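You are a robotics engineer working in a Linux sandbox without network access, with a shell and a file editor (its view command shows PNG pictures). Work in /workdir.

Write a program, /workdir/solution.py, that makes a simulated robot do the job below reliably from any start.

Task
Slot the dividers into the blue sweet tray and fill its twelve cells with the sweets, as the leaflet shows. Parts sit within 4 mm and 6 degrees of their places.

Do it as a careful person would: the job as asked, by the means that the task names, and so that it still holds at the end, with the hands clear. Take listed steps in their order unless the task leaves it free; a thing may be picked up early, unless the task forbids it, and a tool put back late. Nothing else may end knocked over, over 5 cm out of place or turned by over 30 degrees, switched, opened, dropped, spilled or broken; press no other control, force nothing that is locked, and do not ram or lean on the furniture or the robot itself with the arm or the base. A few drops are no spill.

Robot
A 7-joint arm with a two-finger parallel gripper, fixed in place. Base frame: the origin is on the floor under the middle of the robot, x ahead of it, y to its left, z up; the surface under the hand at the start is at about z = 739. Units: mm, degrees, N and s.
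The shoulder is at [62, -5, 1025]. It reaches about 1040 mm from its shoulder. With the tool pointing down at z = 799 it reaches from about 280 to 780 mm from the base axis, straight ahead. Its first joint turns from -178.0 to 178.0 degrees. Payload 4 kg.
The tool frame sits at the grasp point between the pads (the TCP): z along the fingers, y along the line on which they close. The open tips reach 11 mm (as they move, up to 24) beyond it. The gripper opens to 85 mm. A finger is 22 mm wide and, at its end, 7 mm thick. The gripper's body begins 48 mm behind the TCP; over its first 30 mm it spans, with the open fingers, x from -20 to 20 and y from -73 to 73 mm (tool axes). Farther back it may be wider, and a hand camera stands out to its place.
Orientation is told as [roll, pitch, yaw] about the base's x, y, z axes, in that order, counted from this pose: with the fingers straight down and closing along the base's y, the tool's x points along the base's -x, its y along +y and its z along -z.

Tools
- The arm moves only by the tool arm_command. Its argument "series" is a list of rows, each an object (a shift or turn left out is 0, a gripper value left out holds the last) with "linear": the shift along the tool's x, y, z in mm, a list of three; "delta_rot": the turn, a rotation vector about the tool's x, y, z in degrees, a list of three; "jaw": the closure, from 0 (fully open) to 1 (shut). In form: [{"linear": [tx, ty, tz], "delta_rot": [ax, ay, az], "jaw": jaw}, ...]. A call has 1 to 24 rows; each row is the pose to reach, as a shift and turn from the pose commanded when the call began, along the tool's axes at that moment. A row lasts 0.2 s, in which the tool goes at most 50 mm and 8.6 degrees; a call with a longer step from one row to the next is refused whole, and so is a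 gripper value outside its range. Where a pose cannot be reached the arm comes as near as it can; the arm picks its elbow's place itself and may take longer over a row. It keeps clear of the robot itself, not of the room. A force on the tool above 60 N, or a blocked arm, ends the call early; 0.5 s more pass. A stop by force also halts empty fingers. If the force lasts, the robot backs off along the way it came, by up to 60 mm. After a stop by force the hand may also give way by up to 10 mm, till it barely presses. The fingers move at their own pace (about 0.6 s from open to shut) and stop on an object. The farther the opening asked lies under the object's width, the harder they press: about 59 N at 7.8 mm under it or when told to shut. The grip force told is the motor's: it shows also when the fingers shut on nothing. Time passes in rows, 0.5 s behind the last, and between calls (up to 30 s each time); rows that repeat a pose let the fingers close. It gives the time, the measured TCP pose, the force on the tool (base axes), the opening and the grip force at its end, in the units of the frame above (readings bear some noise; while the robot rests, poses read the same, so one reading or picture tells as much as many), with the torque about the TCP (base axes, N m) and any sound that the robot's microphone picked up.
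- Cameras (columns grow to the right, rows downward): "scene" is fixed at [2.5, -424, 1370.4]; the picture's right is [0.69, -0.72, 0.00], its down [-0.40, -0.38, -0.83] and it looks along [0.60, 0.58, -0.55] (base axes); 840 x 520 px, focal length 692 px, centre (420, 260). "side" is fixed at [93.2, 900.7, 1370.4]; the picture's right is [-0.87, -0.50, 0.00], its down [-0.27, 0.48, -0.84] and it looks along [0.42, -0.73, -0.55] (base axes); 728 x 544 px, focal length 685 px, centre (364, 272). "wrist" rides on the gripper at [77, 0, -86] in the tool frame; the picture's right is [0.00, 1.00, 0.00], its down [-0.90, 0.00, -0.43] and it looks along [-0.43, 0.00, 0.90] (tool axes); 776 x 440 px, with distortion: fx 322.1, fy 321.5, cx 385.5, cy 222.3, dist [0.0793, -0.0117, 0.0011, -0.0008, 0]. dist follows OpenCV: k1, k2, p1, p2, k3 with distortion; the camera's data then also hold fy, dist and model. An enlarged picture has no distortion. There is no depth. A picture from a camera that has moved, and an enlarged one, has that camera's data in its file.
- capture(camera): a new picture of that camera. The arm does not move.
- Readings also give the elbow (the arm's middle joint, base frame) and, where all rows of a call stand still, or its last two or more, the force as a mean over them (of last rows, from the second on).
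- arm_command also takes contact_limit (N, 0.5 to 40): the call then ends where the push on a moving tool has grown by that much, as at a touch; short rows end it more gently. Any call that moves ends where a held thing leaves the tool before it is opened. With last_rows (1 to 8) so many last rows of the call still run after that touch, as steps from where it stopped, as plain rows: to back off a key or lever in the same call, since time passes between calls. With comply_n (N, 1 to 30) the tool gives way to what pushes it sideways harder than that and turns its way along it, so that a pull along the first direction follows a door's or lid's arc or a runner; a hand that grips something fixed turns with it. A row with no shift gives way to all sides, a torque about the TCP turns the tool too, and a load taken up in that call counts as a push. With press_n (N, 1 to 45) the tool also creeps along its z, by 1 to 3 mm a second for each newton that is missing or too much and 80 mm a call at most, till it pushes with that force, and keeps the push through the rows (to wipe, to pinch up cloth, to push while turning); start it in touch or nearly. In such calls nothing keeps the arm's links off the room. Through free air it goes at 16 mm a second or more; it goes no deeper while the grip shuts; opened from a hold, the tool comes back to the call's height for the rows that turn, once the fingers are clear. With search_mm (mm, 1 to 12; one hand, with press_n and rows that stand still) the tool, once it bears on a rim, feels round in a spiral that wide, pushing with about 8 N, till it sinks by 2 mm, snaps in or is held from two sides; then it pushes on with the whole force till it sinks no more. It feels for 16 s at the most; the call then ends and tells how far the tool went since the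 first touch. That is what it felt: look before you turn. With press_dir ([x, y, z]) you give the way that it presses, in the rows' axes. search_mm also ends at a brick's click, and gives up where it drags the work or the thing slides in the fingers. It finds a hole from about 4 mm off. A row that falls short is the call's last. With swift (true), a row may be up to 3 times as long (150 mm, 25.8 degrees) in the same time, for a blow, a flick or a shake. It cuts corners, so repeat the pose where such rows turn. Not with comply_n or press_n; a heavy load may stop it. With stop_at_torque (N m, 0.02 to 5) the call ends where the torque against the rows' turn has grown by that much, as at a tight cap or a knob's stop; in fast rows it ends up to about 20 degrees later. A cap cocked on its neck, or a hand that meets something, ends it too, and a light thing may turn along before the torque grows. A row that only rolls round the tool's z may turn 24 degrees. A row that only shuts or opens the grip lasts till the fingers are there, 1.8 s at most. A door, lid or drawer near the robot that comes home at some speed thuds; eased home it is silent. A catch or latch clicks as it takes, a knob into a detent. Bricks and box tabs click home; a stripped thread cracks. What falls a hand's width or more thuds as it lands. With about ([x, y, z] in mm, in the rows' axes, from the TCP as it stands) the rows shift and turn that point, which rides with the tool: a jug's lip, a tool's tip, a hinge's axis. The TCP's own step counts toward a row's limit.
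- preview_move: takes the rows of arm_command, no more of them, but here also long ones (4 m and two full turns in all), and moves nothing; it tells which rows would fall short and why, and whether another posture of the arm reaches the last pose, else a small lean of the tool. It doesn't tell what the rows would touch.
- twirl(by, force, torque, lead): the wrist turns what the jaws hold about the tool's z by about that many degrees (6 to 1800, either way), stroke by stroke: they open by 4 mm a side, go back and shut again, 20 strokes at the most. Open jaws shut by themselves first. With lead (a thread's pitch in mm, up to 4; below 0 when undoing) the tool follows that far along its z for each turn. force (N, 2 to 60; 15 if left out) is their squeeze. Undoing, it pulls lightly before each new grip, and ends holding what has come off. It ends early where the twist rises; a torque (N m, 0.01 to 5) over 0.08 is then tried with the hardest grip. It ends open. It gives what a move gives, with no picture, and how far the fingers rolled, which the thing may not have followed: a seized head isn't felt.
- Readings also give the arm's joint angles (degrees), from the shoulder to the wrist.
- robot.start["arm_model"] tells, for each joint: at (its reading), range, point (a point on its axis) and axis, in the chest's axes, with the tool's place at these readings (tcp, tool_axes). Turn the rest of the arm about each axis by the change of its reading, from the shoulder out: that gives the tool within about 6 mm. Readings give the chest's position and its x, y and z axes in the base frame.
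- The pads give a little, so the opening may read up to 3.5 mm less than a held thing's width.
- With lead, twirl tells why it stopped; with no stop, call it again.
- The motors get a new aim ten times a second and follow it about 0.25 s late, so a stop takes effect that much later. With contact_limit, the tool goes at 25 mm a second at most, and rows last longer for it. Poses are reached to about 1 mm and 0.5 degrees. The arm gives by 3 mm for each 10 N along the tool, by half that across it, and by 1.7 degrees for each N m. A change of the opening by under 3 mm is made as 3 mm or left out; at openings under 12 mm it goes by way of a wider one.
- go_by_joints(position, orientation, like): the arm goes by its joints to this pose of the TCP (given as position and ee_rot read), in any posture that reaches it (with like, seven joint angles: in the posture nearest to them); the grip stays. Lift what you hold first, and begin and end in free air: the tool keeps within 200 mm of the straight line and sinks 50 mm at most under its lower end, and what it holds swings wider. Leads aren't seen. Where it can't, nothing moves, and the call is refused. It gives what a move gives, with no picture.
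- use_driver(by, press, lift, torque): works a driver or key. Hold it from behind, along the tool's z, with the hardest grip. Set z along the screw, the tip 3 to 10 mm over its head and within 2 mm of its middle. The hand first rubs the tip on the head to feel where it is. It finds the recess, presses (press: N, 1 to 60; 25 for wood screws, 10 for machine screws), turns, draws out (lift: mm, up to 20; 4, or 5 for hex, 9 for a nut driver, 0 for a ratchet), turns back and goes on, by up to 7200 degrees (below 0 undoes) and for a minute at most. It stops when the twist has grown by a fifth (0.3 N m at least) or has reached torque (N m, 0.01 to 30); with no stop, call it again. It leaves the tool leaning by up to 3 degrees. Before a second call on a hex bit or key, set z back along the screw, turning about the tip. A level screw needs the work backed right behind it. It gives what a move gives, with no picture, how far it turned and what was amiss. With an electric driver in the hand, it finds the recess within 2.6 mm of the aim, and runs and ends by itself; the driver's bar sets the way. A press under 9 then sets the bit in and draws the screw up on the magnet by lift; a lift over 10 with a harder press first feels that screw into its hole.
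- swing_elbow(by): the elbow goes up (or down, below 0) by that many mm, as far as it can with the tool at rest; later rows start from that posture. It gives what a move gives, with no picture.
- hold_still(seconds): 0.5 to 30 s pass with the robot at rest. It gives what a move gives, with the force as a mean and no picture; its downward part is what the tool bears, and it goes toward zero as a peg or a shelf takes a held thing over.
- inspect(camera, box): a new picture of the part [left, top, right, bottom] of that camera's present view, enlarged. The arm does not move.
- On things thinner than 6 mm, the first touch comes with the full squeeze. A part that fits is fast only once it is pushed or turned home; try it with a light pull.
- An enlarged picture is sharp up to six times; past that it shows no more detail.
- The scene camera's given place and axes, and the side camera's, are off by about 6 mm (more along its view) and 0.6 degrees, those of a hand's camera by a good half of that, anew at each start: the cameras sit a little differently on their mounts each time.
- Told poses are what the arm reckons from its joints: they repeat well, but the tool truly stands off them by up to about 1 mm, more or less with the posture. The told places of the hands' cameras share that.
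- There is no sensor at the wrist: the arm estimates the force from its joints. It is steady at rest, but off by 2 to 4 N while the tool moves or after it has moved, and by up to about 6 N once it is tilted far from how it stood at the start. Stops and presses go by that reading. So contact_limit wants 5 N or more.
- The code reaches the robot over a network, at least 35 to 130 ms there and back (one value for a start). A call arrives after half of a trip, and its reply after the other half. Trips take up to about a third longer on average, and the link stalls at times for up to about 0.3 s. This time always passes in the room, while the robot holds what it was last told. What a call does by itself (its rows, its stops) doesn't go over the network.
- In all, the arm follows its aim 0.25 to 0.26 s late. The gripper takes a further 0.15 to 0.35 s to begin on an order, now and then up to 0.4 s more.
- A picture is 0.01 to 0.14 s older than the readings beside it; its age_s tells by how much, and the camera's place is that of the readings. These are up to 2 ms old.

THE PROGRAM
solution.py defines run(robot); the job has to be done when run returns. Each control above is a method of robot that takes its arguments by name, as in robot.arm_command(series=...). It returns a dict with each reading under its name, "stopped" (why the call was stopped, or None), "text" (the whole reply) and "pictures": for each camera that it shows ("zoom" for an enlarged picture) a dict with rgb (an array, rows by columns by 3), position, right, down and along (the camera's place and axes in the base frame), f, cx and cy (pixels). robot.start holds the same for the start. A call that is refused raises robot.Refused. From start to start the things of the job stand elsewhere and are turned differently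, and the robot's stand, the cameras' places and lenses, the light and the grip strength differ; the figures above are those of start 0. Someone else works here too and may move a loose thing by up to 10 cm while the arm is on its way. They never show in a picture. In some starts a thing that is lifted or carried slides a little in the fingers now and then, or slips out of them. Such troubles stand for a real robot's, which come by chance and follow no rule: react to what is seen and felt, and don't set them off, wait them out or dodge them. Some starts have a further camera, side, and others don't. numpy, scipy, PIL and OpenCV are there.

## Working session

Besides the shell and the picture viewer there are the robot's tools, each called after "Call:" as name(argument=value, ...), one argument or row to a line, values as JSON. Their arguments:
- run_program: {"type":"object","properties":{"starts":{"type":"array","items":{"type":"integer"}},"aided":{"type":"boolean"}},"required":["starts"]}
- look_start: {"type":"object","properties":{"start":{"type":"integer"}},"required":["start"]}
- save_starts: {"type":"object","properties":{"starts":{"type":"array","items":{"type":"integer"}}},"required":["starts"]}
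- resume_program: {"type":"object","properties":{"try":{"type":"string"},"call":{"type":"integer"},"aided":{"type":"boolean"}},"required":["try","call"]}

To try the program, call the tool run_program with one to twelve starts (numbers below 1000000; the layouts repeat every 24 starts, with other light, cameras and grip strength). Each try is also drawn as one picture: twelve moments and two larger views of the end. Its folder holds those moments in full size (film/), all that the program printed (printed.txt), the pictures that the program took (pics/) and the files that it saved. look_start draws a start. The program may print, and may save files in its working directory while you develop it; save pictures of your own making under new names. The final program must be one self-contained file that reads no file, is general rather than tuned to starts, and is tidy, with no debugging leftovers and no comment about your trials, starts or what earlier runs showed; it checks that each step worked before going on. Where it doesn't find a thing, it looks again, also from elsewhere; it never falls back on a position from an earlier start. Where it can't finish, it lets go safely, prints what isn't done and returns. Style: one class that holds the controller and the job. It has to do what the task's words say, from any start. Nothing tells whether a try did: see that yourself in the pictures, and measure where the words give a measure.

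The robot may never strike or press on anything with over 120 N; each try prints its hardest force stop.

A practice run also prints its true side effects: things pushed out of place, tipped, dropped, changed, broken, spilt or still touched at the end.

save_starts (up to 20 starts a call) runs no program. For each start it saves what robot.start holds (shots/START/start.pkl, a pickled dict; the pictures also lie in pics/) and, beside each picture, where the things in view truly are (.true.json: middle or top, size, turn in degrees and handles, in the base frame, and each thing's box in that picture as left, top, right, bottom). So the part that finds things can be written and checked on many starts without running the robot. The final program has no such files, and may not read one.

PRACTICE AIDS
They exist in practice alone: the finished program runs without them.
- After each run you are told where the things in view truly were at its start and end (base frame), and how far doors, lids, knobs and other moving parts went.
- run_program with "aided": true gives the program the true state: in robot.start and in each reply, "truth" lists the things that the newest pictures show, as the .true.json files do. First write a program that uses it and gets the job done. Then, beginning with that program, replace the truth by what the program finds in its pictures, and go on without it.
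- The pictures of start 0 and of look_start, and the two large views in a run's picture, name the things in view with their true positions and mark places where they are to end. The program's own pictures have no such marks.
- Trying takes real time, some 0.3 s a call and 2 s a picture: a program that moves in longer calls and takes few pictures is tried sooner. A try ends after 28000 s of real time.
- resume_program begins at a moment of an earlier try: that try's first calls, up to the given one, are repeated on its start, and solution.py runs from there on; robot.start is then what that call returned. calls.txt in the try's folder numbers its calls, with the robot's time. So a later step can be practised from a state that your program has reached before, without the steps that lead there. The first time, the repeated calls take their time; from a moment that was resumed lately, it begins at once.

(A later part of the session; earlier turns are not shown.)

```bash
cd /workdir && sed -n 330,720p dev/main.py
```

```text
def rim_misfit(eye, rays, sides, tray):
    normals = unit(tray[3] + 90.0 * sides)
    out, down = (rays * normals).sum(1), -rays[:, 2]
    aside = normals @ (tray[:3] - eye) + TRAY_HALF[1 - sides % 2] - RIM_RADIUS
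    below = eye[2] - (tray[2] + TRAY_HEIGHT - RIM_RADIUS)
    return (below * out - aside * down) / np.hypot(out, down) - RIM_RADIUS


def fit_tray(view, guess, reach, free_height=False):
    """The tray fitted to its rim near a guess, with the rays and sides that agree, or None."""
    tray, weight = guess, np.array([0.05, 0.05, 0.01 if free_height else 100, 0.05])
    for span in (reach, 3):
        rays, sides = rim_rays(view, tray, span)
        tray = least_squares(lambda x: np.r_[rim_misfit(view["eye"], rays, sides, x), (x - guess) * weight],
                             tray, loss="soft_l1", f_scale=0.5).x
    keep = np.abs(rim_misfit(view["eye"], rays, sides, tray)) < 1.2
    if keep.sum() < max(24, len(keep) / 2) or np.bincount(sides[keep] % 2, minlength=2).min() < 8:
        return None
    return tray, rays[keep], sides[keep]


def solve_mount(views, fits):
    """The tray's place and the wrist camera's mounting error that best explain several views."""
    def misfit(x):
        turn = Rotation.from_rotvec(x[7:10], degrees=True).as_matrix()
        parts = [x[4:7] / 3.0, x[7:10] / 0.35, x[10:] / 0.3]
        for view, (_, rays, sides), slack in zip(views, fits, x[10:].reshape(-1, 3)):
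            axes = view["axes"]
            parts.append(2 * rim_misfit(view["eye"] + axes @ x[4:7] + slack, rays @ axes @ (axes @ turn).T, sides, x))
        return np.concatenate(parts)

    x = least_squares(misfit, np.r_[fits[0][0], np.zeros(6 + 3 * len(views))]).x
    return x[:4], x[4:10]


# ---------------------------------------------------------------- finding the dividers

def spot_rack(view, centre, heading, slots):
    """Rough [x, y, top, heading] of the rack, from the bright edges of the dividers in it, or None."""
    best, rack = 0.55, None
    for turn in heading + np.arange(-24, 24.1, 0.8):
        points = grid(centre, turn, (290, 180), 1.0)
        light = np.log(sample(view, points)[..., :2].mean(-1) + 25)
        ahead = (points[:, :1] - view["eye"]) @ unit(turn) > 0
        edge = np.clip(np.nan_to_num(light - np.where(ahead, np.roll(light, -3, 0), np.roll(light, 3, 0))) / 0.15, -1, 1)
        score = 0
        for slot in slots:
            n = int(RACK[slot])
            line = 2 * ndimage.uniform_filter1d(edge, n, 1) - ndimage.uniform_filter1d(edge, n + 50, 1) * (n + 50) / n
            score = score + np.roll(line, int(RACK_PITCH * (2 - slot)), 0)[62:-62, 150:-150] / len(slots)
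        if score.max() > best:
            best, rack = score.max(), np.r_[points[62:-62, 150:-150].reshape(-1, 3)[score.argmax()], turn]
    return rack


def fit_edge(view, centre, direction, length):
    """Middle and direction of a divider's top edge across its line, and the share of it seen."""
    spots = np.arange(6 - length / 2, length / 2 - 5)
    for reach in (3.5, 1.2):
        along, across = unit(direction), unit(direction + 90.0)
        offsets = np.arange(-reach, reach + 0.01, 0.1)
        points = centre + spots[:, None, None] * along + offsets[:, None] * across
        falls = []
        for side in open_sides(view, centre, across):
            for gap in (0.3, 0.6, 0.9):
                inner, outer = (sample(view, points + side * shift * across) for shift in (1.2 - gap, 1.2 + gap))
                falls.append(np.log((inner[..., :2].mean(-1) + 25) / (outer[..., :2].mean(-1) + 25)))
        fall = ndimage.uniform_filter1d(np.nan_to_num(np.mean(falls, 0)), 7, 0)
        seen = fall.max(1) > 0.04
        if seen.mean() < 0.3:
            return centre, direction, 0.0
        found = offsets[fall.argmax(1)][seen]
        line = least_squares(lambda x: x[0] + np.radians(x[1]) * spots[seen] - found, [np.median(found), 0],
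                             loss="soft_l1", f_scale=0.15)
        centre, direction = centre + line.x[0] * across, direction + line.x[1]
    return centre, direction, (np.abs(line.fun) < 0.5).sum() / len(spots)


def open_sides(view, centre, across):
    """The sides of a divider on which its top edge stands against the background."""
    aside = (view["eye"] - centre) @ across
    return (-1, 1) if abs(aside) < 6 else (-np.sign(aside),)


def fit_divider(view, centre, direction, length):
    """Middle and direction of the top edge of a divider with both ends in view, or None."""
    centre, direction, share = fit_edge(view, centre, direction, length)
    along, across = unit(direction), unit(direction + 90.0)
    shifts, ends = np.arange(-13, 13.01, 0.2), []
    for end in (-1, 1):
        points = centre + (end * length / 2 + shifts)[:, None, None] * along + np.linspace(-0.7, 0.7, 5)[:, None] * across
        top, *beside = (np.log(sample(view, points + 2.8 * side * across) + 25).mean(1)
                        for side in (0, *open_sides(view, centre, across)))
        contrast = top - np.mean(beside, 0)
        inside = np.nan_to_num(contrast[end * shifts < -8]).mean(0)
        strength = contrast @ inside / (np.linalg.norm(inside) + 1e-6)
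        ends.append(np.nan_to_num(-end * ndimage.gaussian_filter1d(strength, 6.0, order=1)[25:-25]))
    peak = (ends[0] + ends[1]).argmax()
    if share < 0.6 or min(ends[0][peak], ends[1][peak]) < 0.003:
        return None
    return centre + shifts[25 + peak] * along, direction


# ---------------------------------------------------------------- finding the sweets

def spot_sweets(view, centre, half, kinds, hidden=2, step=1.25):
    """(score, kind, point) of all that looks like a sweet on a level patch, best first."""
    points = grid(centre, 0.0, (half, half), step)
    size, pad = len(points), int(30 / step)
    image = np.log(sample(view, grid(centre, 0.0, (half + pad * step,) * 2, step)) + 8)
    image = cv2.GaussianBlur(image, (3, 3), 0.8 / step)

    def ring(channel, radius):
        if radius is None:
            return 0
        shifts = pad + np.round(radius / step * unit(np.arange(0, 360, 22.5))[:, :2]).astype(int)
        return np.stack([channel[i:i + size, j:j + size] for i, j in shifts], -1)

    found = []
    for kind in kinds:
        marks = []
        for colour, radius, other, least, full in MARKS[kind]:
            channel = image @ np.float32(colour)
            contrast = np.sort(ring(channel, radius) - ring(channel, other), -1)
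            mark = (contrast[..., 1:6].mean(-1) - least) / (full - least)
            marks.append(np.where(np.isnan(contrast[..., -1 - hidden]), 0, mark))
        score = np.minimum(np.min(marks, 0), 1) + 0.1 * marks[0]
        peaks = (score > 0.5) & (score == ndimage.maximum_filter(score, int(30 / step)))
        found += [(float(value), kind, point) for value, point in zip(score[peaks], points[peaks])]
    return sorted(found, key=lambda sweet: -sweet[0])


def fit_round(view, centre, kind):
    """Middle, radius, roughness and turn of a round sweet's outline on the level of centre."""
    colour, radius, _ = OUTLINES[kind]
    spokes, order = unit(np.arange(0, 360, 2.5)), 2 if kind == "drop" else 1
    for reach in (4.5, 2.0):
        radii = radius + np.arange(-reach - 2, reach + 2, 0.2)
        channel = np.log(sample(view, centre + spokes[:, None] * radii[:, None]) + 25) @ np.float32(colour)
        channel -= channel[:, :1]
        fall = -ndimage.gaussian_filter1d(channel, 3, order=order, truncate=3.3)[:, 10:-10]
        seen = ~np.isnan(fall).any(1)
        if seen.sum() < 30:
            return centre, radius, np.inf, 0.0
        found = radii[10 + fall[seen].argmax(1)] - radius
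        design = np.c_[spokes[seen, :2], np.ones(seen.sum())]
        fit = least_squares(lambda x: design @ x - found, np.zeros(3), loss="cauchy", f_scale=0.8)
        centre, radius = centre + [*fit.x[:2], 0], radius + fit.x[2]
    return centre, radius, np.median(np.abs(fit.fun)), 0.0


def tint(rgb):
    light = np.log(rgb + 25)
    return light - light.mean(-1, keepdims=True)


def fit_square(view, centre, turn=None):
    """Middle, half width, roughness and turn of a square's top, from the edges whose sides are hidden."""
    spots = np.arange(-12, 12.1)
    own = np.median(tint(np.nan_to_num(sample(view, grid(centre, 0.0, (8, 8), 2.0)))), (0, 1))

    def edges(turn, reach):
        normals = unit(turn + 90.0 * np.arange(4))
        normals = normals[normals @ (view["eye"] - centre) < SQUARE_HALF + 2]
        offsets = np.arange(-reach - 2, reach + 2, 0.2)
        out = (SQUARE_HALF + offsets)[:, None] * normals[:, None, None]
        rgb = sample(view, centre + out + spots[:, None, None] * np.cross(UP, normals)[:, None, None])
        unlike = np.linalg.norm(tint(rgb) - own, axis=-1)
        change = ndimage.gaussian_filter(rgb, (0, 1, 3, 0), order=(0, 0, 1, 0), mode="nearest", truncate=2.5)
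        weight = np.minimum(unlike[..., 20:] / 0.08, 1) / (1 + (unlike[..., :-20] / 0.25) ** 4)
        weight *= unlike[..., 20:].max(-1, keepdims=True) > 0
        return normals, offsets[10:-10], np.nan_to_num(np.linalg.norm(change, axis=-1)[..., 10:-10] * weight)

    if turn is None:
        turn = max(np.arange(0, 90, 4.0), key=lambda turn: np.sqrt(edges(turn, 6)[2]).mean(1).max(1).mean())
    for reach in (6.0, 2.0):
        normals, offsets, rise = edges(turn, reach)
        seen = (rise.max(2) > 0.2 * np.percentile(rise.max(2), 80)).ravel()
        if seen.sum() < 18:
            return centre, SQUARE_HALF, np.inf, turn
        design = np.c_[np.repeat(normals[:, :2], len(spots), 0), np.tile(-np.radians(spots), len(normals)), np.ones(len(seen))]
        found = offsets[rise.argmax(2)].ravel()
        fit = least_squares(lambda x: np.r_[(design @ x - found)[seen], x * [0.1, 0.1, 0.1, 1]], np.zeros(4),
                            loss="soft_l1", f_scale=0.3)
        centre, turn = centre + [*fit.x[:2], 0], turn + fit.x[2]
    return centre, SQUARE_HALF + fit.x[3], np.median(np.abs(fit.fun)), turn


def measure(view, kind, foot, turn=None):
    """Foot and turn of the upright sweet within a few mm of a foot, or None."""
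    _, radius, height = OUTLINES[kind]
    centre = foot + height * UP
    centre, size, roughness, turn = fit_square(view, centre, turn) if kind == "square" else fit_round(view, centre, kind)
    if roughness > 0.7 or abs(size / radius - 1) > 0.09 or apart(centre, foot) > 8:
        return None
    return centre - height * UP, turn


def locate(view, kind, foot, half):
    """Foot and turn of the upright sweet on a patch round a foot, or None."""
    spots = spot_sweets(view, foot + 20 * UP, half, [kind], 4, 1.0)
    return measure(view, kind, spots[0][2] - 20 * UP) if spots else None


# ---------------------------------------------------------------- the controller and the job

class TrayFiller:
    def __init__(self, robot):
        self.robot = robot
        self.reading = robot.start
        self.aim = self.hand()
        self.pose = self.hand_pose()
        self.opening = WIDE_OPEN
        self.mount = np.zeros(6)
        self.tray = None
        self.rack = None
        self.slots = list(range(len(RACK)))
        self.sweets = []
        self.clutter = np.zeros((0, 3))
        self.load = None
        self.tried = []
        self.done = []

    # ------------------------------------------------------------ moving

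    def hand(self):
        """Measured position and axes of the tool."""
        turn = Rotation.from_euler("xyz", self.reading["ee_rot"], degrees=True)
        return np.array(self.reading["position"], float), turn.as_matrix() * [-1, 1, -1]

    def hand_pose(self):
        position, axes = self.hand()
        out = bearing(position - SHOULDER)
        return np.r_[position, out + wrap(bearing(axes[:, 1]) + 90 - out), np.degrees(np.arctan2(axes[2, 0], -axes[2, 2]))]

    def move(self, *route, opening=None, stride=36.0, touch=None):
        """Takes the hand along the route; False if it was stopped or fell short."""
        poses = steps([self.pose, *route], stride) + [route[-1]] * (1 if opening is None else 4)
        options = {} if touch is None else {"contact_limit": touch}
        jaw = {} if opening is None else {"jaw": 1 - opening / WIDE_OPEN}
        self.opening = self.opening if opening is None else opening
        for first in range(0, len(poses), 24):
            (origin, axes), part = self.aim, poses[first:first + 24]
            rows = [{"linear": ((pose[:3] - origin) @ axes).tolist(), **jaw,
                     "delta_rot": Rotation.from_matrix(axes.T @ tool_axes(*pose[3:])).as_rotvec(degrees=True).tolist()}
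                    for pose in part]
            self.reading = self.robot.arm_command(series=rows, **options)
            if "left the tool" in (self.reading["stopped"] or ""):
                self.load = None
            if not self.arrived(part[-1]):
                return False
        return True

    def arrived(self, pose):
        """Keeps track of the commanded pose, from which the next rows count."""
        (position, axes), wanted = self.hand(), tool_axes(*pose[3:])
        miss, twist = position - pose[:3], Rotation.from_matrix(axes @ wanted.T).as_rotvec()
        if self.reading["stopped"] or np.linalg.norm(miss) > 4 or np.linalg.norm(twist) > 0.04:
            self.aim, self.pose = self.hand(), self.hand_pose()
            return False
        self.aim, self.pose = (pose[:3] + 0.3 * miss, Rotation.from_rotvec(0.2 * twist).as_matrix() @ wanted), pose
        return True

    def grip(self, opening):
        self.opening = opening
        for _ in range(2):
            self.reading = self.robot.arm_command(series=[{"jaw": 1 - opening / WIDE_OPEN}])
            if not self.reading["stopped"]:
                return
            self.arrived(self.pose)

    def rise(self, height, **options):
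        """Lifts the fingertips straight up to a height over the table."""
        slope = np.radians(self.pose[4])
        tips = self.pose[2] - tip_reach(self.opening) * np.cos(slope) - 11 * abs(np.sin(slope)) - self.tray[2]
        return tips > height - 3 or self.move(shifted(self.pose, (height - tips) * UP), **options)

    def take_posture(self, out):
        """Brings the arm, elbow up and camera outward, to a pose well above the table."""
        pose = np.r_[SHOULDER + 430 * unit(out) + 20 * UP, out, 0]
        turn = Rotation.from_matrix(tool_axes(out, 0) * [-1, 1, -1]).as_euler("xyz", degrees=True)
        try:
            self.reading = self.robot.go_by_joints(position=pose[:3].tolist(), orientation=turn.tolist(),
                                                   like=[out, 15, 0, 90, 0, 75, 0])
            self.arrived(pose)
        except self.robot.Refused:
            wrist_turn = self.reading["joint angles"][6]
            self.pose[3] = out + wrist_turn + wrap(self.pose[3] - out - wrist_turn)
            self.move(pose)

    def travel(self, goal, opening=None):
        """Moves through free air round all that is tall; False if a held thing was lost."""
        tall = self.clutter[self.clutter[:, 2] > self.tray[2] + 36]
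        widest = max(self.opening, opening or 0)

        def room(poses):
            return min(clearance(pose, widest, tall, self.load) for pose in poses)

        for _ in range(2):
            enough = min(20, room([self.pose, goal]) - 2)
            shifts = [up * UP - back * unit(self.tray[3]) for up in (0, 50, 120) for back in (0, 60, 130)]
            routes = [[goal]] + [[into_reach(shifted(pose, shift)) for pose in (self.pose, goal)] + [goal]
                                 for shift in shifts[1:]]
            route = routes[0]
            if room(steps([self.pose, goal], 20)) < enough:
                route = max(routes, key=lambda route: min(room(steps([self.pose, *route], 20)), enough))
            if self.move(*route, opening=opening, stride=36 if self.load is None else 24):
                return True
            if "left the tool" in (self.reading["stopped"] or ""):
                return False
            self.move(into_reach(shifted(self.pose, 120 * UP - 80 * unit(self.tray[3])), 40))
            self.take_posture(bearing(goal[:3] - SHOULDER))
        raise RuntimeError("the arm does not get to where it has to work")

    # ------------------------------------------------------------ looking

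    def view_of(self, picture):
        view = make_view(picture, self.mount)
        blank_hand(view, *self.hand(), self.reading["opening"], 1.0 if self.mount.any() else 6.0)
        return view

    def look(self):
        return self.view_of(self.robot.capture(camera="wrist")["pictures"]["wrist"])

    def look_from(self, eye, heading, lean=25.0):
        opening = WIDE_OPEN if self.load is None and self.opening < WIDE_OPEN else None
        while lean > 0 and wrist_bend(pose_at(eye, heading, lean, CAMERA)) < LEAST_BEND + 5:
            lean -= 1
        self.travel(into_reach(pose_at(eye, heading, lean, CAMERA)), opening)
        return self.look()

    def look_down(self, point, heading):
        """A close view from as nearly straight above a point as reach and room allow."""
        options = []
        for turn, lean, back in product((0, -30, 30, -60, 60), (5, 15, 25, 35, 45), (0, 35, 70)):
            pose = into_reach(pose_at(point + 205 * UP - back * unit(self.tray[3]), heading + turn, lean, CAMERA))
            aside = apart(pose[:3] + tool_axes(*pose[3:]) @ CAMERA, point)
            options.append((aside + 0.2 * abs(turn) + 0.2 * abs(lean - 22) + strain(pose), pose))
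        self.travel(cheapest(options, lambda pose: 3 * crowding(clearance(pose, WIDE_OPEN, self.clutter) - 10))[1], WIDE_OPEN)
        return self.look()

    def in_tray(self, right, ahead, up):
        return self.tray[:3] + right * unit(self.tray[3] - 90) + ahead * unit(self.tray[3]) + up * UP

    def tray_coordinates(self, points):
        return (points - self.tray[:3]) @ np.array([unit(self.tray[3] - 90), unit(self.tray[3]), UP]).T

    def find_tray(self):
        """Finds the tray and returns a view from straight above it."""
        def guesses():
            if self.tray is not None:
                yield self.tray
            for camera in self.robot.start["pictures"]:
                yield spot_tray(make_view(self.robot.capture(camera=camera)["pictures"][camera]), table)
            for out in (0.0, 35.0, 70.0, -35.0):
                yield np.r_[(SHOULDER + 580 * unit(out))[:2], table, out]

        table = self.tray[2] if self.mount.any() else ROUGH_TABLE
        for guess in guesses():
            if guess is not None and self.tray is None:
                self.take_posture(bearing(guess[:3] - SHOULDER))
            for _ in range(3):
                if guess is None:
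                    break
                self.tray = guess
                view = self.look_from(self.in_tray(0, -50, 320), guess[3])
                guess = spot_tray(view, table)
                fit = fit_tray(view, self.tray if guess is None else guess, 14, not self.mount.any())
                if fit and len(set(fit[2])) == 4 and apart(fit[0], self.tray) < 25:
                    self.tray = fit[0]
                    return view
        raise RuntimeError("the tray was not found")

    def calibrate(self):
        """Measures the tray, the table's height and how the wrist camera sits on its mount."""
        views = [self.find_tray()]
        side = 1 if wrap(bearing(self.tray[:3] - SHOULDER) - self.tray[3]) > 0 else -1
        for eye, turn, lean in (((-30 * side, -40, 320), -90 * side, 25), ((0, 45, 260), 0, 5),
                                ((90 * side, -30, 260), 90 * side, 42), ((30 * side, -40, 320), 90 * side, 25)):
            views.append(self.look_from(self.in_tray(*eye), self.tray[3] + turn, lean))
        fits = [fit_tray(view, self.tray, 14, True) for view in views]
        if sum(fit is not None for fit in fits) < 5:
            return False
        self.tray, self.mount = solve_mount(views, fits)
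        return True

    def track_tray(self, view):
        """Follows the tray in a close view; False if it had to be looked for from above."""
        fit = fit_tray(view, self.tray, 8)
```

```bash
cd /workdir && sed -n 720,1100p dev/main.py
```

```text
        fit = fit_tray(view, self.tray, 8)
        if fit is None:
            self.find_tray()
            return False
        self.tray = np.r_[fit[0][:2], self.tray[2], fit[0][3]]
        return True

    # ------------------------------------------------------------ dividers

    def find_divider(self, slot, turn):
        """Middle of the top edge of the divider in a slot of the rack, and the heading along it."""
        for attempt in range(4):
            if attempt or self.rack is None:
                centre = self.in_tray(60 * (0, 0, -1, 1)[attempt], -205, RACK_TOP)
                view = self.look_from(centre + 290 * UP - 15 * unit(self.tray[3]), self.tray[3], 20)
                self.rack = spot_rack(view, centre, self.tray[3], self.slots)
            if self.rack is not None:
                offset = RACK_PITCH * (slot - 2)
                top = self.rack[:3] + offset * unit(self.rack[3])
                view = self.look_from(top + (RACK[slot] - 5) * UP - 6 * unit(self.rack[3] + turn), self.rack[3] + turn)
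                found = fit_divider(view, top, self.rack[3] + turn, RACK[slot])
                if found:
                    self.rack = np.r_[found[0] - offset * unit(found[1] - turn), found[1] - turn]
                    return found
                top, heading, share = fit_edge(view, top, self.rack[3] + turn, RACK[slot])
                if share > 0.6 and attempt:
                    self.press_home(top, heading, 0)
        raise RuntimeError("a divider was not found in the rack")

    def take_divider(self, slot, turn, lean):
        """Lifts a divider out of the rack; returns the middle of its top edge in tool axes."""
        spot = np.array([7 * np.sin(np.radians(lean)), 0, 14 - 7 * np.cos(np.radians(lean))])
        for _ in range(4):
            pose = pose_at(*self.find_divider(slot, turn), lean, spot)
            self.travel(shifted(pose, 35 * UP), opening=16)
            if self.move(pose, touch=8):
                self.grip(0)
                if self.reading["opening"] > 1.2:
                    self.load = spot
                    if self.move(shifted(pose, 45 * UP), stride=12):
                        return pose
                self.load = None
                self.grip(16)
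            self.rise(60)
        raise RuntimeError("a divider could not be taken from the rack")

    def insert_divider(self, length, place, turn, lean, sweep):
        """Dips the held divider's leading end in, slides it to the wall, levels it and seats it."""
        def pose(shift, height, dip=0.0):
            heading = self.tray[3] + turn
            corner = length / 2 * unit(heading) - PLATE_HEIGHT * UP
            spot = self.load + corner @ tool_axes(heading, lean)
            point = self.in_tray(*CELL * np.array(place), height) + (length / 2 + shift) * unit(heading)
            return pose_at(point, heading, lean - np.degrees(dip / length), spot)

        for _ in range(2):
            camera_ahead = tool_axes(0, lean)[0] @ (CAMERA - self.load)
            if not self.travel(into_reach(pose(length / 2 - 8 - 1.5 * lean - camera_ahead, 50), -5)):
                return False
            if self.track_tray(self.look()):
                break
        if not self.move(pose(-sweep, 38, 12)):
            return False
        self.move(pose(-sweep, 25, 12), pose(sweep - 0.5, 25, 12), pose(sweep - 0.5, 23), pose(sweep - 1.5, 19),
                  pose(sweep - 1.5, TRAY_FLOOR - 3), stride=3, touch=6)
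        position, axes = self.hand()
        return self.load is not None and (position + axes @ self.load)[2] - self.tray[2] < GRID_TOP + 7

    def press_home(self, top, heading, lean):
        """Presses on a divider's top edge with shut fingers; returns how far it stands above that point."""
        pose = pose_at(top, heading, lean, np.array([-9 * np.sign(lean), 0, tip_reach(0)]))
        self.travel(shifted(pose, 18 * UP), opening=0)
        self.move(shifted(pose, -3 * UP), touch=10, stride=4)
        proud = self.hand()[0][2] - pose[2]
        self.rise(50)
        return proud

    def divider_seated(self, view, length, place):
        top = self.in_tray(*CELL * np.array(place), TRAY_FLOOR + PLATE_HEIGHT)
        direction = self.tray[3] + 90 * (length == LONG)
        centre, found, share = fit_edge(view, top, direction, length)
        return share > 0.5 and apart(centre, top) < 2 and abs(found - direction) < 1.5

    def slot_divider(self, length, place):
        top = self.in_tray(*CELL * np.array(place), TRAY_FLOOR + PLATE_HEIGHT)
        along_rack = 90.0 if wrap(bearing(top - SHOULDER) - self.tray[3]) > 0 else -90.0
        turn = along_rack if length == LONG else 0.0
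        lean = min(range(0, 31, 2), key=lambda lean: beyond_reach(
            pose_at(top + 25 * UP + 8 * unit(bearing(top - SHOULDER)), self.tray[3] + turn, lean - 4, np.zeros(3))))
        self.take_divider(self.slots[-1], along_rack, lean)
        if not self.insert_divider(length, place, turn, lean, 2.0):
            raise RuntimeError("a divider did not go in")
        self.release(16)
        self.slots.pop()
        top = self.place_of(place, GRID_TOP) + 15 * (length == LONG) * unit(self.tray[3] + turn + 180)
        if self.press_home(top, self.tray[3] + turn, lean) > 3 or not self.divider_seated(self.find_tray(), length, place):
            raise RuntimeError("a divider is not seated")

    # ------------------------------------------------------------ sweets

    def survey(self):
        """Maps the loose sweets and all else that stands on the table."""
        self.rise(60)
        sightings, cloud = [], []
        right, ahead = unit(self.tray[3] - 90), unit(self.tray[3])
        for side, depth, lean in ((1, -200, 10), (1, 0, 33), (-1, 0, 33), (-1, -200, 10)):
            pose = into_reach(pose_at(self.in_tray(250 * side, depth, 360), self.tray[3], lean, CAMERA), 45)
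            views = []
            for shift in (-55 * side * right, 0 * UP, (45 if depth else -45) * ahead):
                self.travel(shifted(pose, shift), WIDE_OPEN if self.opening < WIDE_OPEN else None)
                views.append(self.look())
                below = np.r_[views[-1]["eye"][:2], self.tray[2] + 20]
                sightings += spot_sweets(views[-1], below, 220, MARKS)
            points, eye = relief([views[1], views[0], views[2]], self.tray[2], self.tray[3]), views[1]["eye"]
            behind = eye + (points - eye) * (eye[2] - self.tray[2] - TRAY_HEIGHT) / (eye[2] - points[:, 2:])
            cloud.append(points[~self.over_tray(behind, 6)])
        self.sweets = []
        for score, kind, point in sorted(sightings, key=lambda sighting: -sighting[0]):
            alike = [other for _, sort, other in sightings if sort == kind and apart(other, point) < 12]
            if score > 0.7 and len(alike) > 1:
                self.note_sweet(kind, np.median(alike, 0) - 20 * UP)
        cloud = np.vstack(cloud)
        cloud = cloud[(cKDTree(cloud).query_ball_point(cloud, 10, return_length=True) > 20) & ~self.over_tray(cloud, 6)]
        for sweet in self.sweets:
            cloud = cloud[apart(cloud, sweet["foot"]) > 31]
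        cloud[:, 2] = np.maximum(cloud[:, 2] - self.tray[2], 8)
        leaflets = cloud[cloud[:, 2] > np.where(self.tray_coordinates(cloud)[:, 1] > 100, 60, 100)]
        cloud = np.vstack([cloud] + [leaflets + up * (UP + 0.45 * ahead) for up in range(20, 200, 20)])
        cloud = np.unique(np.round(cloud / 4), axis=0) * 4
        cloud = np.vstack([cloud - down * UP for down in (0, 15, 30, 45)])
        cloud = cloud[(cloud[:, 2] > 0) & (cloud[:, 2] < 300)]
        self.clutter = cloud[np.unique(np.round(cloud / 7), axis=0, return_index=True)[1]] + self.tray[2] * UP

    def note_sweet(self, kind, foot):
        if not self.over_tray(foot) and all(apart(sweet["foot"], foot) > 25 for sweet in self.sweets):
            self.sweets.append({"kind": kind, "foot": foot, "turn": 0.0})

    def over_tray(self, points, margin=0.0):
        return (np.abs(self.tray_coordinates(points)[..., :2]) < TRAY_HALF + margin).all(-1)

    def obstacles(self, sweet):
        """Points on all that the hand has to miss as it takes this sweet."""
        points = [self.clutter]
        for height in (8, 20, 31):
            walls = grid(self.in_tray(0, 0, height), self.tray[3], TRAY_HALF, 5.0)
            points += [walls[0], walls[-1], walls[:, 0], walls[:, -1]]
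            points += [other["foot"] + height * UP + 23 * unit(np.arange(0, 360, 15.0))
                       for other in self.sweets if other is not sweet]
        return np.vstack(points)

    def place_of(self, cell, height=TRAY_FLOOR):
        return self.in_tray(*CELL * np.array(cell), height)

    def cell_pose(self, cell, turn, lean, foot):
        """The pose that holds a sweet over its place, as deep in the cell as the fingers go."""
        pose = pose_at(self.place_of(cell), self.tray[3] + turn, lean, foot)
        shoulder = np.array([-7.4 * np.sign(lean), 0, tip_reach(40) - THIN_TIP])
        pose[2] = pose_at(self.place_of(cell, GRID_TOP + 1.5), 0, lean, shoulder)[2]
        return pose

    def plan_placing(self, kind, cell, lean, heading=None):
        """The cost of the best way into a cell at this lean, and its turn against the tray."""
        options = []
        for turn in (0, -90, 90) if kind == "square" else (-45, 45, -135, 135):
            pose = self.cell_pose(cell, turn, lean, foot_in_hand(kind, lean))
            swing = 0 if heading is None else abs(pose[3] - heading)
            options.append((strain(pose) + crowding(clearance(pose, LET_GO[kind], self.clutter)) + 0.06 * swing, turn))
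        return min(options)

    def plan_grasp(self, sweet, cell):
        """The pose that takes a sweet with most room, if possible so that it can go on to the cell."""
        kind, foot = sweet["kind"], sweet["foot"]
        points, out = self.obstacles(sweet), bearing(foot - SHOULDER)
        points = points[apart(points, foot) < 300]
        options = []
        for lean in range(-10, 56, 5):
            spot, placing = foot_in_hand(kind, lean), min(self.plan_placing(kind, cell, lean)[0], RELAY_COST)
            for heading in out + np.arange(-90, 91, 15.0) + wrap(sweet["turn"] - out, 15):
                pose = pose_at(foot, heading, lean, spot)
                if beyond_reach(pose) < 9:
                    options.append((strain(pose) + 0.4 * abs(lean - 8) + placing + 3 * (span(sweet, pose) - WIDTH[kind]), pose))
        if not options:
            raise RuntimeError(f"a {kind} lies out of reach")
        return cheapest(options, lambda pose: crowding(
            min(clearance(shifted(pose, up * UP), span(sweet, pose) + 10, points) for up in (0, 40))))[1]

    def tries_at(self, sweet):
        return sum(apart(foot, sweet["foot"]) < 20 for foot in self.tried)

    def choose_sweet(self, kind, cell):
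        """The loose sweet that is handiest for a cell, freshly measured, or None if it has gone."""
        def cost(sweet):
            return apart(sweet["foot"], self.place_of(cell)) + 500 * self.tries_at(sweet)

        sweet = min((sweet for sweet in self.sweets if sweet["kind"] == kind), key=cost, default=None)
        if sweet is None:
            return None
        self.tried.append(sweet["foot"])
        view = self.look_down(sweet["foot"], bearing(sweet["foot"] - SHOULDER))
        found = locate(view, kind, sweet["foot"], 15)
        if found is None:
            return None
        sweet["foot"], sweet["turn"] = found
        for score, other, point in spot_sweets(view, sweet["foot"] + 20 * UP, 100, MARKS):
            if score > 0.8:
                self.note_sweet(other, point - 20 * UP)
        return sweet

    def take_sweet(self, sweet, cell):
        """Lifts a sweet off the table; False if it is not in the hand afterward."""
        kind, pose = sweet["kind"], self.plan_grasp(sweet, cell)
        self.travel(shifted(pose, (40 + OVERLAP[kind] - RIM[kind]) * UP), opening=span(sweet, pose) + 10)
        if not self.move(pose, touch=6, stride=5):
            return False
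        found = measure(self.look(), kind, sweet["foot"], sweet["turn"])
        if (found is None or apart(found[0], sweet["foot"]) > 4) and self.tries_at(sweet) < 2:
            return False
        for opening in HOLD[kind] + np.arange(0, span(sweet, pose) - WIDTH[kind] + 1, 3.2)[::-1]:
            self.grip(opening)
            if self.squeezing():
                break
        self.load = foot_in_hand(kind, pose[4])
        return self.move(shifted(pose, CARRY * UP), stride=10) and (self.squeezing() or self.holding(self.look(), kind))

    def squeezing(self):
        return self.reading["grasp_force"] > 3 and self.reading["opening"] > self.opening + 1

    def holding(self, view, kind):
        """Whether the sweet is in the hand; follows it if it has slid along the pads."""
        position, axes = self.hand()
        found = measure(view, kind, position + axes @ self.load, self.pose[3])
        if found:
            self.load = (found[0] - position) @ axes * [1, 0, 1]
        return self.reading["grasp_force"] > 1.5 or (found is not None and kind == "tart")

    def set_down(self, sweet):
        """Sets the held sweet on a free spot in easy reach, where it can be taken anew."""
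        points, lean = self.obstacles(sweet), self.pose[4]
        options = []
        for foot in grid(self.in_tray(0, -90, 0), self.tray[3], (320, 140), 20.0).reshape(-1, 3):
            if not self.over_tray(foot, 30) and apart(foot, self.pose) < 350:
                for turn in (-80, -40, 0, 40, 80):
                    pose = pose_at(foot, bearing(foot - SHOULDER) + turn, lean, self.load)
                    options.append((strain(pose) + 0.3 * max(apart(foot, SHOULDER) - 720, 0) + 0.04 * apart(foot, self.pose), pose))
        pose = cheapest(options, lambda pose: crowding(clearance(pose, self.opening + 14, points, self.load) - 8))[1]
        if self.travel(shifted(pose, CARRY * UP)):
            self.move(shifted(pose, UP), touch=6, stride=5)
        sweet["foot"] = pose[:3] + tool_axes(*pose[3:]) @ self.load
        self.release(self.opening + 14)

    def release(self, opening):
        self.load = None
        self.grip(opening)
        self.rise(50, stride=10)

    def carry_to(self, kind, cell, lean):
        """Brings the held sweet over its cell, with the camera inside the rim; False if it was lost."""
        turn = self.plan_placing(kind, cell, lean, self.pose[3])[1]
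        pose = pose_at(self.place_of(cell, CARRY), self.tray[3] + turn, lean, self.load)
        right, ahead, _ = self.tray_coordinates(pose[:3] + tool_axes(*pose[3:]) @ CAMERA)
        inside = np.clip([right, ahead], 20 - TRAY_HALF, TRAY_HALF - 20)
        return self.travel(into_reach(shifted(pose, self.in_tray(*inside, 0) - self.in_tray(right, ahead, 0)), -5))

    def put_sweet(self, kind, cell):
        """Lets the held sweet down into its cell; False if it was lost or the way down is blocked."""
        lean = self.pose[4]
        for again in (False, True):
            if not self.carry_to(kind, cell, lean):
                return False
            view = self.look()
            if not self.holding(view, kind):
                self.load = None
                return False
            if again or self.track_tray(view):
                break
        turn = 45 * round((self.pose[3] - self.tray[3]) / 45)
        pose = self.cell_pose(cell, turn, lean, self.load)
        if not self.move(np.r_[pose[:2], self.pose[2] - 4, pose[3:]], stride=12):
            return False
        for _ in range(2):
            self.move(pose, touch=6, stride=5)
            if self.load is None or self.hand()[0][2] > pose[2] + 4:
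                return False
            self.holding(self.look(), kind)
            pose = self.cell_pose(cell, turn, lean, self.load)
            if apart(pose, self.hand()[0]) < 1.2:
                break
        self.release(LET_GO[kind])
        return True

    def nudge(self, kind, foot, target):
        """Slides a sweet inside its cell with the fingertips on its top."""
        heading = self.tray[3] + wrap(bearing(target - foot) + 90 - self.tray[3], 180)
        top, tips = foot + NUDGE_LEVEL[kind] * UP, np.array([0, 0, tip_reach(18)])
        options = [pose_at(top, turned, lean, tips - [9 * np.sign(lean), 0, 0])
                   for turned in (heading, self.tray[3]) for lean in range(0, 36, 5)]
        pose = min(options, key=lambda pose: strain(pose) + pose[4] + 0.1 * abs(pose[3] - heading))
        self.travel(shifted(pose, 20 * UP), opening=18)
        self.move(pose, touch=5, stride=2)
        self.move(shifted(self.pose, target - foot), stride=2)
        self.rise(50, stride=10)

    def settle(self, kind, cell):
        """Checks that the sweet sits in its place and centres it if need be; False if it is not there."""
        for _ in range(5):
            view = self.look_down(self.place_of(cell, 0), self.pose[3])
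            if not self.track_tray(view):
                view = self.look_down(self.place_of(cell, 0), self.tray[3])
            found = locate(view, kind, self.place_of(cell), 14)
            if found is None:
                return False
            if self.well_placed(kind, cell, *found):
                return True
            self.nudge(kind, found[0], self.place_of(cell))
        raise RuntimeError(f"a {kind} does not sit in the middle of its cell")

    def well_placed(self, kind, cell, foot, turn):
        return apart(foot, self.place_of(cell)) < 2.8 and (kind != "square" or abs(wrap(turn - self.tray[3], 90)) < 4.5)

    def fill(self, kind, cell):
        self.tried = []
        for _ in range(8):
            sweet = self.choose_sweet(kind, cell)
            if sweet and self.take_sweet(sweet, cell):
                if self.opening > HOLD[kind] or self.plan_placing(kind, cell, self.pose[4])[0] > RELAY_COST * len(self.tried):
                    self.set_down(sweet)
                    continue
                self.sweets = [other for other in self.sweets if other is not sweet]
                if not self.put_sweet(kind, cell) and self.load is not None:
                    self.rise(CARRY + 12)
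                    self.set_down(sweet)
                self.rise(50)
                if self.settle(kind, cell):
                    return
            elif sweet:
                self.release(self.opening + 12)
            self.survey()
        raise RuntimeError(f"a {kind} could not be put in its cell")

    # ------------------------------------------------------------ the job

    def run(self):
        try:
            if not any(self.calibrate() for _ in range(3)):
                raise RuntimeError("the tray could not be measured")
            for length, place in DIVIDERS:
                self.slot_divider(length, place)
            self.survey()
            for kind, cells in FILLING.items():
                for cell in cells:
                    self.fill(kind, cell)
            self.find_tray()
        except (RuntimeError, self.robot.Refused) as trouble:
            print("Not done:", trouble)


def run(robot):
    TrayFiller(robot).run()
```

```bash
cd /workdir && cat dev/dbg.py dev/whole.py dev/ed.py dev/ev.py dev/L dev/rv.py; ls runs | tail -20; ls runs/019_start8 runs/019_start8/film
```

```text
import sys,time,pickle,traceback,functools
import numpy as np, main
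from main import *
np.set_printoptions(precision=1,suppress=True,linewidth=250)
cv2.setNumThreads(1)
LOG=open('log.txt','w'); depth=[0]
def say(*a): print(' '*depth[0]+' '.join(fmt(x) for x in a),file=LOG,flush=True)
def fmt(x):
    if isinstance(x,dict): return 'view' if 'rgb' in x else '{'+' '.join(fmt(v) for v in x.values())+'}'
    if isinstance(x,(tuple,list)): return '('+' '.join(fmt(v) for v in x)+')'
    if isinstance(x,np.ndarray): return str(x.round(1)) if x.size<8 else f'<{len(x)}>'
    if isinstance(x,(float,np.floating)): return f'{x:.3g}' if abs(x)<10 else f'{x:.1f}'
    return str(x)
class Spy:
    def __init__(s,r): s.r=r; s.start=r.start; s.Refused=r.Refused; s.n=0; s.job=None; s.old=None
    def __getattr__(s,name):
        def call(**k):
            r=getattr(s.r,name)(**k); s.n+=name!='preview_move'
            if 'position' in r:
                say(f'#{s.n}',name[:3],len(k.get('series',[])),'t',r['time_s'],np.array(r['position']),'F',np.array(r['ft_force']),'op',r['opening'],r['grasp_force'],'j',np.array(r['joint angles']).astype(int),('STOP '+r['stopped'][:45]) if r['stopped'] else '',*['SHORT '+l for l in r['text'].split('\n') if 'out of reach' in l],*['SOUND '+l for l in r['text'].split('\n') if 'sound' in l or 'heard' in l])
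            elif name in('capture','inspect'):
                say(f'#{s.n}',name,k['camera']); s.truth(r)
                j=s.job; pickle.dump(dict(pic={k:(v if k!='rgb' else cv2.imencode('.png',v)[1]) for k,v in list(r['pictures'].values())[0].items()},hand=j.hand(),opening=j.reading['opening'],mount=j.mount,tray=j.tray,load=j.load,truth=r.get('truth')),open(f'v{s.n}.pkl','wb')) if KEEP else 0
            return r
        return call
    def truth(s,r):
        T=r.get('truth'); j=s.job
        if not T: return
        p,R=j.hand(); s.T=T
        for t in T:
            c=np.array(t['centre'])
            if 'tray' in t['name']: s.tray=t
            elif j.load is not None and np.linalg.norm(c-p)<42: say('   HELD',t['name'],(c-p)@R,'tilt',t['tilt'],'yaw',wrap(t['yaw']-j.pose[3],90))
KEEP=False; LEAF='measure well_placed plan_grasp holding fit_divider spot_rack'.split()
def trace(f,name):
    @functools.wraps(f)
    def g(*a,**k):
        name in LEAF or say('>',name,*[x for x in a if not isinstance(x,TrayFiller)]); depth[0]+=1
        try: r=f(*a,**k)
        finally: depth[0]-=1
        j=a[0]; ex=[]
        if name in('track_tray','find_tray','calibrate'):
            ex=[j.tray]; t=j.robot.__dict__.get('tray')
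            if t: ex+=['err',j.tray-np.r_[t['centre'][:2],t['foot_top_z'][0],t['yaw']+90]]
        if name=='holding': ex=['load',j.load,'nom',foot_in_hand(a[2],j.pose[4])]
        if name=='survey': ex=[len(j.sweets),[(s['kind'],j.tray_coordinates(s['foot'])[:2].astype(int)) for s in j.sweets],len(j.clutter)]; pickle.dump((j.clutter,j.sweets,j.tray),open('survey.pkl','wb'))
        if name=='plan_grasp': ex=['room',clearance(r,span(a[1],r)+10,j.obstacles(a[1])),'turn',r[3]-bearing(r[:3]-SHOULDER)]
        if name=='well_placed': ex=[j.tray_coordinates(a[3])[:2]-CELL*np.array(a[2])]
        if name=='well_placed' and j.robot.__dict__.get('T'):
            t=j.robot.tray; A=np.array([unit(t['yaw']),unit(t['yaw']+90),UP]); c=np.array(t['centre'])
            e=[(A@(x['centre']-c)-[*CELL*np.array(a[2]),0],x['tilt'],wrap(x['yaw']-t['yaw'],90)) for x in j.robot.T if a[1] in x['name']]; ex+=[a[1],a[2],'TRUE',*[x for x in e if np.abs(x[0]).max()<35]]
        if name=='measure' and r: ex=['off',(r[0]-a[2])]
        say('<',name,r,*ex); return r
    return g
QUIET='hand hand_pose move arrived grip rise view_of look look_closer look_from in_tray tray_coordinates over_tray obstacles span run travel cell_pose plan_placing place_of note_sweet squeezing look_down carry_to release'.split()
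def go(robot,body=None,keep=False):
    global KEEP; KEEP=keep
    for n,f in list(vars(TrayFiller).items()):
        if callable(f) and not isinstance(f,staticmethod) and not n.startswith('_') and n not in QUIET: setattr(TrayFiller,n,trace(f,n))
    for n in ('fit_divider','spot_rack','measure'): setattr(main,n,trace(getattr(main,n),n))
    spy=Spy(robot); job=spy.job=TrayFiller(spy); t0=time.time()
    try: body(job) if body else job.run()
    except Exception: say(traceback.format_exc()); print(traceback.format_exc()[-200:])
    print('real',round(time.time()-t0),'cpu',round(time.process_time()))
import sys; sys.path.insert(0,'/workdir/dev')
def body(j):
    from dbg import FILLING, DIVIDERS, say
    any(j.calibrate() for _ in range(3))
    for d in DIVIDERS: j.slot_divider(*d)
    j.survey()
    for kind, cells in FILLING.items():
        for cell in cells:
            try: j.fill(kind, cell)
            except RuntimeError as e: say('FAIL',str(e)); print(e)
    j.find_tray()
def run(robot):
    import dbg; dbg.go(robot,body,True)
def edit(*pairs,f='/workdir/dev/main.py'):
    s=open(f).read()
    for a,b in zip(pairs[::2],pairs[1::2]):
        assert s.count(a)==1,(s.count(a),a); s=s.replace(a,b)
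    open(f,'w').write(s); compile(s,f,'exec')
def redef(name,text,f='/workdir/dev/main.py'):
    import ast
    s=open(f).read(); n=[n for n in ast.walk(ast.parse(s)) if isinstance(n,ast.FunctionDef) and n.name==name and n.col_offset<=4]; assert len(n)==1,name
    L=s.split('\n'); n=n[0]; a=min([n.lineno]+[d.lineno for d in n.decorator_list])-1
    s='\n'.join(L[:a]+(text.strip('\n').split('\n') if text else [])+L[n.end_lineno+(0 if text else 1):]); open(f,'w').write(s); compile(s,f,'exec')
import sys,re,glob
for d in sorted(glob.glob(f'/workdir/runs/{sys.argv[1]}_start*'),key=lambda s:int(s.split('start')[-1])):
    if len(sys.argv)>2 and d.split('start')[-1] not in sys.argv[2:]: continue
    out=[];stack=[]
    for i,l in enumerate(open(d+'/log.txt'),1):
        s=l.strip()
        if s.startswith('> '):
            stack.append(s.split()[1])
            if len(stack)==1 and stack[0] in('fill','slot_divider'): out.append('|'+s.split()[2][:2])
            if stack[-1] in ('survey','set_down','nudge','take_posture'): out.append(stack[-1][:6])
        elif s.startswith('< '):
            n=s.split()[1]
            while n in stack and stack.pop()!=n: pass
            if n=='well_placed':
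                m=re.search(r'TRUE \(\[\s*(\S+)\s+(\S+)\s+(\S+)\s*\] (\S+) (\S+)\)',s); out.append(s.split()[2][0]+(f'({m[1]},{m[2]}'+(f' y{m[5]}' if 'square' in s else '')+(f' T{m[4]}' if m[4]!='0' else '')+')' if m else ''))
            if n=='take_sweet' and 'True' not in s: out.append(f'nottaken@{i}')
            if n=='choose_sweet' and 'None' in s: out.append(f'gone@{i}')
            if n=='press_home': out.append('p'+s.split()[2][:4])
            if n=='settle' and 'False' in s: out.append(f'empty@{i}')
            if n=='put_sweet' and 'False' in s: out.append(f'notput@{i}')
        elif s.startswith('FAIL'): out.append(f'FAIL@{i}'); stack=[]
        for k in('STOP','SOUND','SHORT'):
            if k in s and not (k=='STOP' and 'left' not in s and stack[-1:] in(['insert_divider'],['press_home'])): out.append((k if 'left' not in s or k!='STOP' else 'LEFT')+f'[{stack[-1][:8] if stack else ""}]@{i}')
    print(d.split('_')[-1],' '.join(out))
#!/bin/bash
# L run start from to
sed -n "$3,$4p" /workdir/runs/$1_start$2/log.txt | grep -v "^ *> \(measure\|plan_gr\|track\|held\|sweet_pl\)\|inspect" | sed 's/  */ /g; s/\[ /[/g; s/ \]/]/g; s/ t [0-9.]* / /; s/capture wrist/cap/' | uniq | cut -c1-${5:-170}
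import sys,pickle,glob,time; sys.path.insert(0,'/workdir/dev')
from main import *
np.set_printoptions(precision=2,suppress=True,linewidth=200)
def rv(run,n,blank=True):
    d=pickle.load(open(f'/workdir/runs/{run}/v{n}.pkl','rb')); p=d['pic']; p['rgb']=cv2.imdecode(p['rgb'],1)
    v=make_view(p,d['mount'] if np.linalg.norm(p['position']-d['hand'][0])<200 else np.zeros(6))
    if blank: blank_hand(v,*d['hand'],d['opening'],1.0)
    return v,d
def save(name,im): cv2.imwrite(f'/workdir/dev/{name}.png',np.nan_to_num(im,nan=0).clip(0,255).astype(np.uint8)[:,:,::-1])
def show(items,cols=2,w=776):
    ims=[]
    for run,n in items:
        im=rv(run,n,False)[1]['pic']['rgb']; im=cv2.resize(im,(w,w*440//776),interpolation=cv2.INTER_AREA); cv2.putText(im,f'{run} {n}',(2,12),0,0.45,(255,255,0)); ims.append(im)
    ims+=[ims[0]*0]*(-len(ims)%cols); save('a',np.vstack([np.hstack(ims[i:i+cols]) for i in range(0,len(ims),cols)]))
if __name__=='__main__':
    show([(sys.argv[1],int(n)) for n in sys.argv[4:]],int(sys.argv[2]),int(sys.argv[3]))
018_start3
018_start4
018_start5
018_start6
018_start7
019_start0
019_start1
019_start10
019_start11
019_start2
019_start3
019_start4
019_start5
019_start6
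019_start7
019_start8
019_start9
020_start11
020_start3
020_start4
runs/019_start8:
calls.txt
film
film.png
log.txt
pics
printed.txt
solution.py
v1.pkl
v10.pkl
v12.pkl
v14.pkl
v16.pkl
v22.pkl
v31.pkl
v33.pkl
v4.pkl
v6.pkl
v8.pkl

runs/019_start8/film:
00_0s.png
01_0s.png
02_14s.png
03_22s.png
04_28s.png
05_34s.png
06_45s.png
07_51s.png
08_56s.png
09_61s.png
10_74s.png
11_74s.png
```

```bash
cd /workdir && wc -l runs/019_start8/log.txt runs/019_start6/log.txt; dev/L 019 8 28 70; echo; dev/L 019 6 28 120
```

```text
  85 runs/019_start8/log.txt
  63 runs/019_start6/log.txt
 148 total
 < find_divider ([577.5 39.4 781.4] 88.2)
 #17 arm 9 [577.7 39.8 823.6] F [-0.5 1. 1.8] op 16.0 0.1 j [-10 44 -24 88 21 51 66] 
 #18 arm 2 [576.4 39.7 788.2] F [0. 1.5 1.] op 16.0 0 j [-9 47 -22 89 23 47 65] 
 #19 arm 1 [576.7 39.8 788.4] F [0.7 1.6 1.8] op 2.3 31.8 j [-9 47 -22 89 23 47 65] 
 #20 arm 5 [576.8 39.2 834.1] F [-0.4 0.9 -0.2] op 2.3 31.4 j [-10 43 -24 87 21 53 67] 
 < take_divider [577.5 39.4 788.4 88.2 0.]
 > insert_divider 242.0 (0 0.5) 90.0 0 2
 #21 arm 9 [752. 52.9 833.5] F [-0.4 -0.1 -0.1] op 2.3 31.3 j [0 67 -20 33 18 80 67] 
 #22 cap
 HELD long divider [-0.9 0.2 20.5] tilt 0 yaw 0.438
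 < track_tray True [714. 23.5 748.4 -12.4] err [0. -0.5 -0.6 -0.4]
 #23 arm 3 [743.7 17. 827.3] F [0.1 1.8 -0.1] op 2.3 31.1 j [-2 66 -18 36 20 80 68] 
 #24 arm 20 [744. 17.3 787.2] F [-2. 2. 4.5] op 2.3 31.0 j [-4 67 -19 41 19 73 68] 
 < insert_divider True
 #25 arm 1 [743.8 17.3 787.1] F [0. 1.9 -0.3] op 16.0 0 j [-4 67 -19 41 18 73 68] 
 #26 arm 5 [743.6 17.5 822.5] F [-0.7 2.1 -0.5] op 16.0 0.1 j [-4 65 -19 39 18 77 69] 
 > press_home [740.6 2.3 779.9] 77.6 0
 #27 arm 5 [740.5 3. 821.3] F [1. 2.5 1.] op 0 30.0 j [-5 65 -19 40 18 76 70] 
 #28 arm 7 [740.8 1.9 804.9] F [-2. 1.4 5.4] op 0 27.1 j [-5 66 -19 41 18 74 70] 
 #29 arm 2 [740.4 2.4 821.1] F [0.4 -0.3 0.2] op 0 29.8 j [-5 65 -19 40 18 76 70] 
 < press_home 0.718
 > find_tray
 #30 arm 20 [633. 41.8 957.] F [0.1 2.1 0.] op 85.0 0.1 j [14 25 8 96 8 34 -26] 
 #31 cap
 < find_tray view [714.3 23.9 748.4 -12.4] err [0.3 -0.1 -0.6 -0.4]
 > divider_seated view 242.0 (0 0.5)
 < divider_seated True
< slot_divider None
> slot_divider 242.0 (0 -0.5)
 > take_divider 3 90.0 0
 > find_divider 3 90.0
 #32 arm 18 [547.4 0.5 907.] F [-0.5 0.4 0.2] op 85.0 0 j [-41 44 -45 88 5 58 89] 
 #33 cap
 < fit_divider ([547.5 40.2 781.4] 88.1)
 < find_divider ([547.5 40.2 781.4] 88.1)
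 #34 arm 9 [547.5 39.8 823.4] F [0.1 -0.1 -0.1] op 15.6 0 j [-12 42 -26 94 24 48 63] 
 #35 arm 2 [546.9 40.9 787.9] F [0.5 0.8 1.] op 15.6 0 j [-10 45 -24 96 25 43 61] 
 #36 arm 1 [546.9 40.9 787.9] F [0.5 0.8 1.] op 2.3 31.9 j [-10 45 -24 96 25 43 61] 
 #37 arm 5 [547.6 40.1 833.1] F [-0.4 0.6 0.] op 2.3 31.2 j [-12 41 -27 94 23 50 63] 
 < take_divider [547.5 40.2 788.4 88.1 0.]
 > insert_divider 242.0 (0 -0.5) 90.0 0 2
 #38 arm 8 [649.3 58.2 832.1] F [-0.8 1.8 0.9] op 0 29.6 j [-6 52 -24 69 21 63 61] STOP stopped in row 6: the held thing left the too

 < find_divider ([568.6 77.9 765.9] 79.8)
 #17 arm 9 [568.5 78. 808.1] F [-0.3 1.1 -0.4] op 15.7 0 j [-3 44 -19 90 18 48 55] 
 #18 arm 2 [568.3 77.7 772.6] F [0.7 1.3 0.6] op 15.7 0 j [-2 48 -18 91 20 43 54] 
 #19 arm 1 [568.3 77.7 772.8] F [0.9 1.5 0.8] op 2.6 41.4 j [-2 48 -18 91 20 43 54] 
 #20 arm 5 [568.5 78.1 818.4] F [0.5 1.1 -1.9] op 2.6 41.5 j [-3 43 -20 89 18 49 56] 
 < take_divider [568.6 77.9 772.9 79.8 0.]
 > insert_divider 242.0 (0 0.5) 90.0 0 2
 #21 arm 8 [726. 55.2 817.8] F [-0.9 1.8 -0.4] op 2.6 41.8 j [-1 63 -19 45 18 73 67] 
 #22 cap
 HELD long divider [1. 0.9 19.8] tilt 0 yaw 0.428
 < track_tray True [689.6 24.5 732.9 -10.5] err [-0.4 -1.5 -0.1 0.5]
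 #23 arm 3 [719.5 18.8 811.9] F [1.1 1.2 -0.4] op 2.6 40.4 j [-3 62 -18 48 19 72 68] 
 #24 arm 20 [720.3 19.3 771.6] F [-0.9 0. 2.9] op 2.6 41.7 j [-5 64 -18 51 18 66 68] 
 < insert_divider True
 #25 arm 1 [720.1 19.5 771.8] F [0.6 0. -0.6] op 16.0 0.3 j [-5 64 -18 51 18 66 68] 
 #26 arm 5 [719.6 19.8 806.6] F [1.1 0.6 -0.7] op 16.0 0 j [-5 62 -19 50 18 69 69] 
 > press_home [716.8 4.2 764.4] 79.5 0
 #27 arm 5 [716.6 4.3 805.3] F [1.6 0.9 -1.] op 2.6 41.6 j [-6 61 -19 51 18 69 70] 
 #28 arm 7 [717.9 3.4 794.6] F [1.3 0.7 0.9] op 2.6 41.0 j [-5 62 -18 51 19 68 69] STOP stopped in row 7: the force on the tool chang
 #29 arm 2 [718.1 4. 808.] F [1.9 0.2 0.3] op 2.6 41.5 j [-5 62 -18 50 18 70 69] 
 < press_home 5.91
Traceback (most recent call last):
 File "/workdir/dev/dbg.py", line 62, in go
 try: body(job) if body else job.run()
 ~~~~^^^^^
 File "solution.py", line 5, in body
 for d in DIVIDERS: j.slot_divider(*d)
 ~~~~~~~~~~~~~~^^^^
 File "/workdir/dev/dbg.py", line 39, in g
 try: r=f(*a,**k)
 ~^^^^^^^^
 File "/workdir/dev/main.py", line 816, in slot_divider
 raise RuntimeError("a divider is not seated")
RuntimeError: a divider is not seated
```

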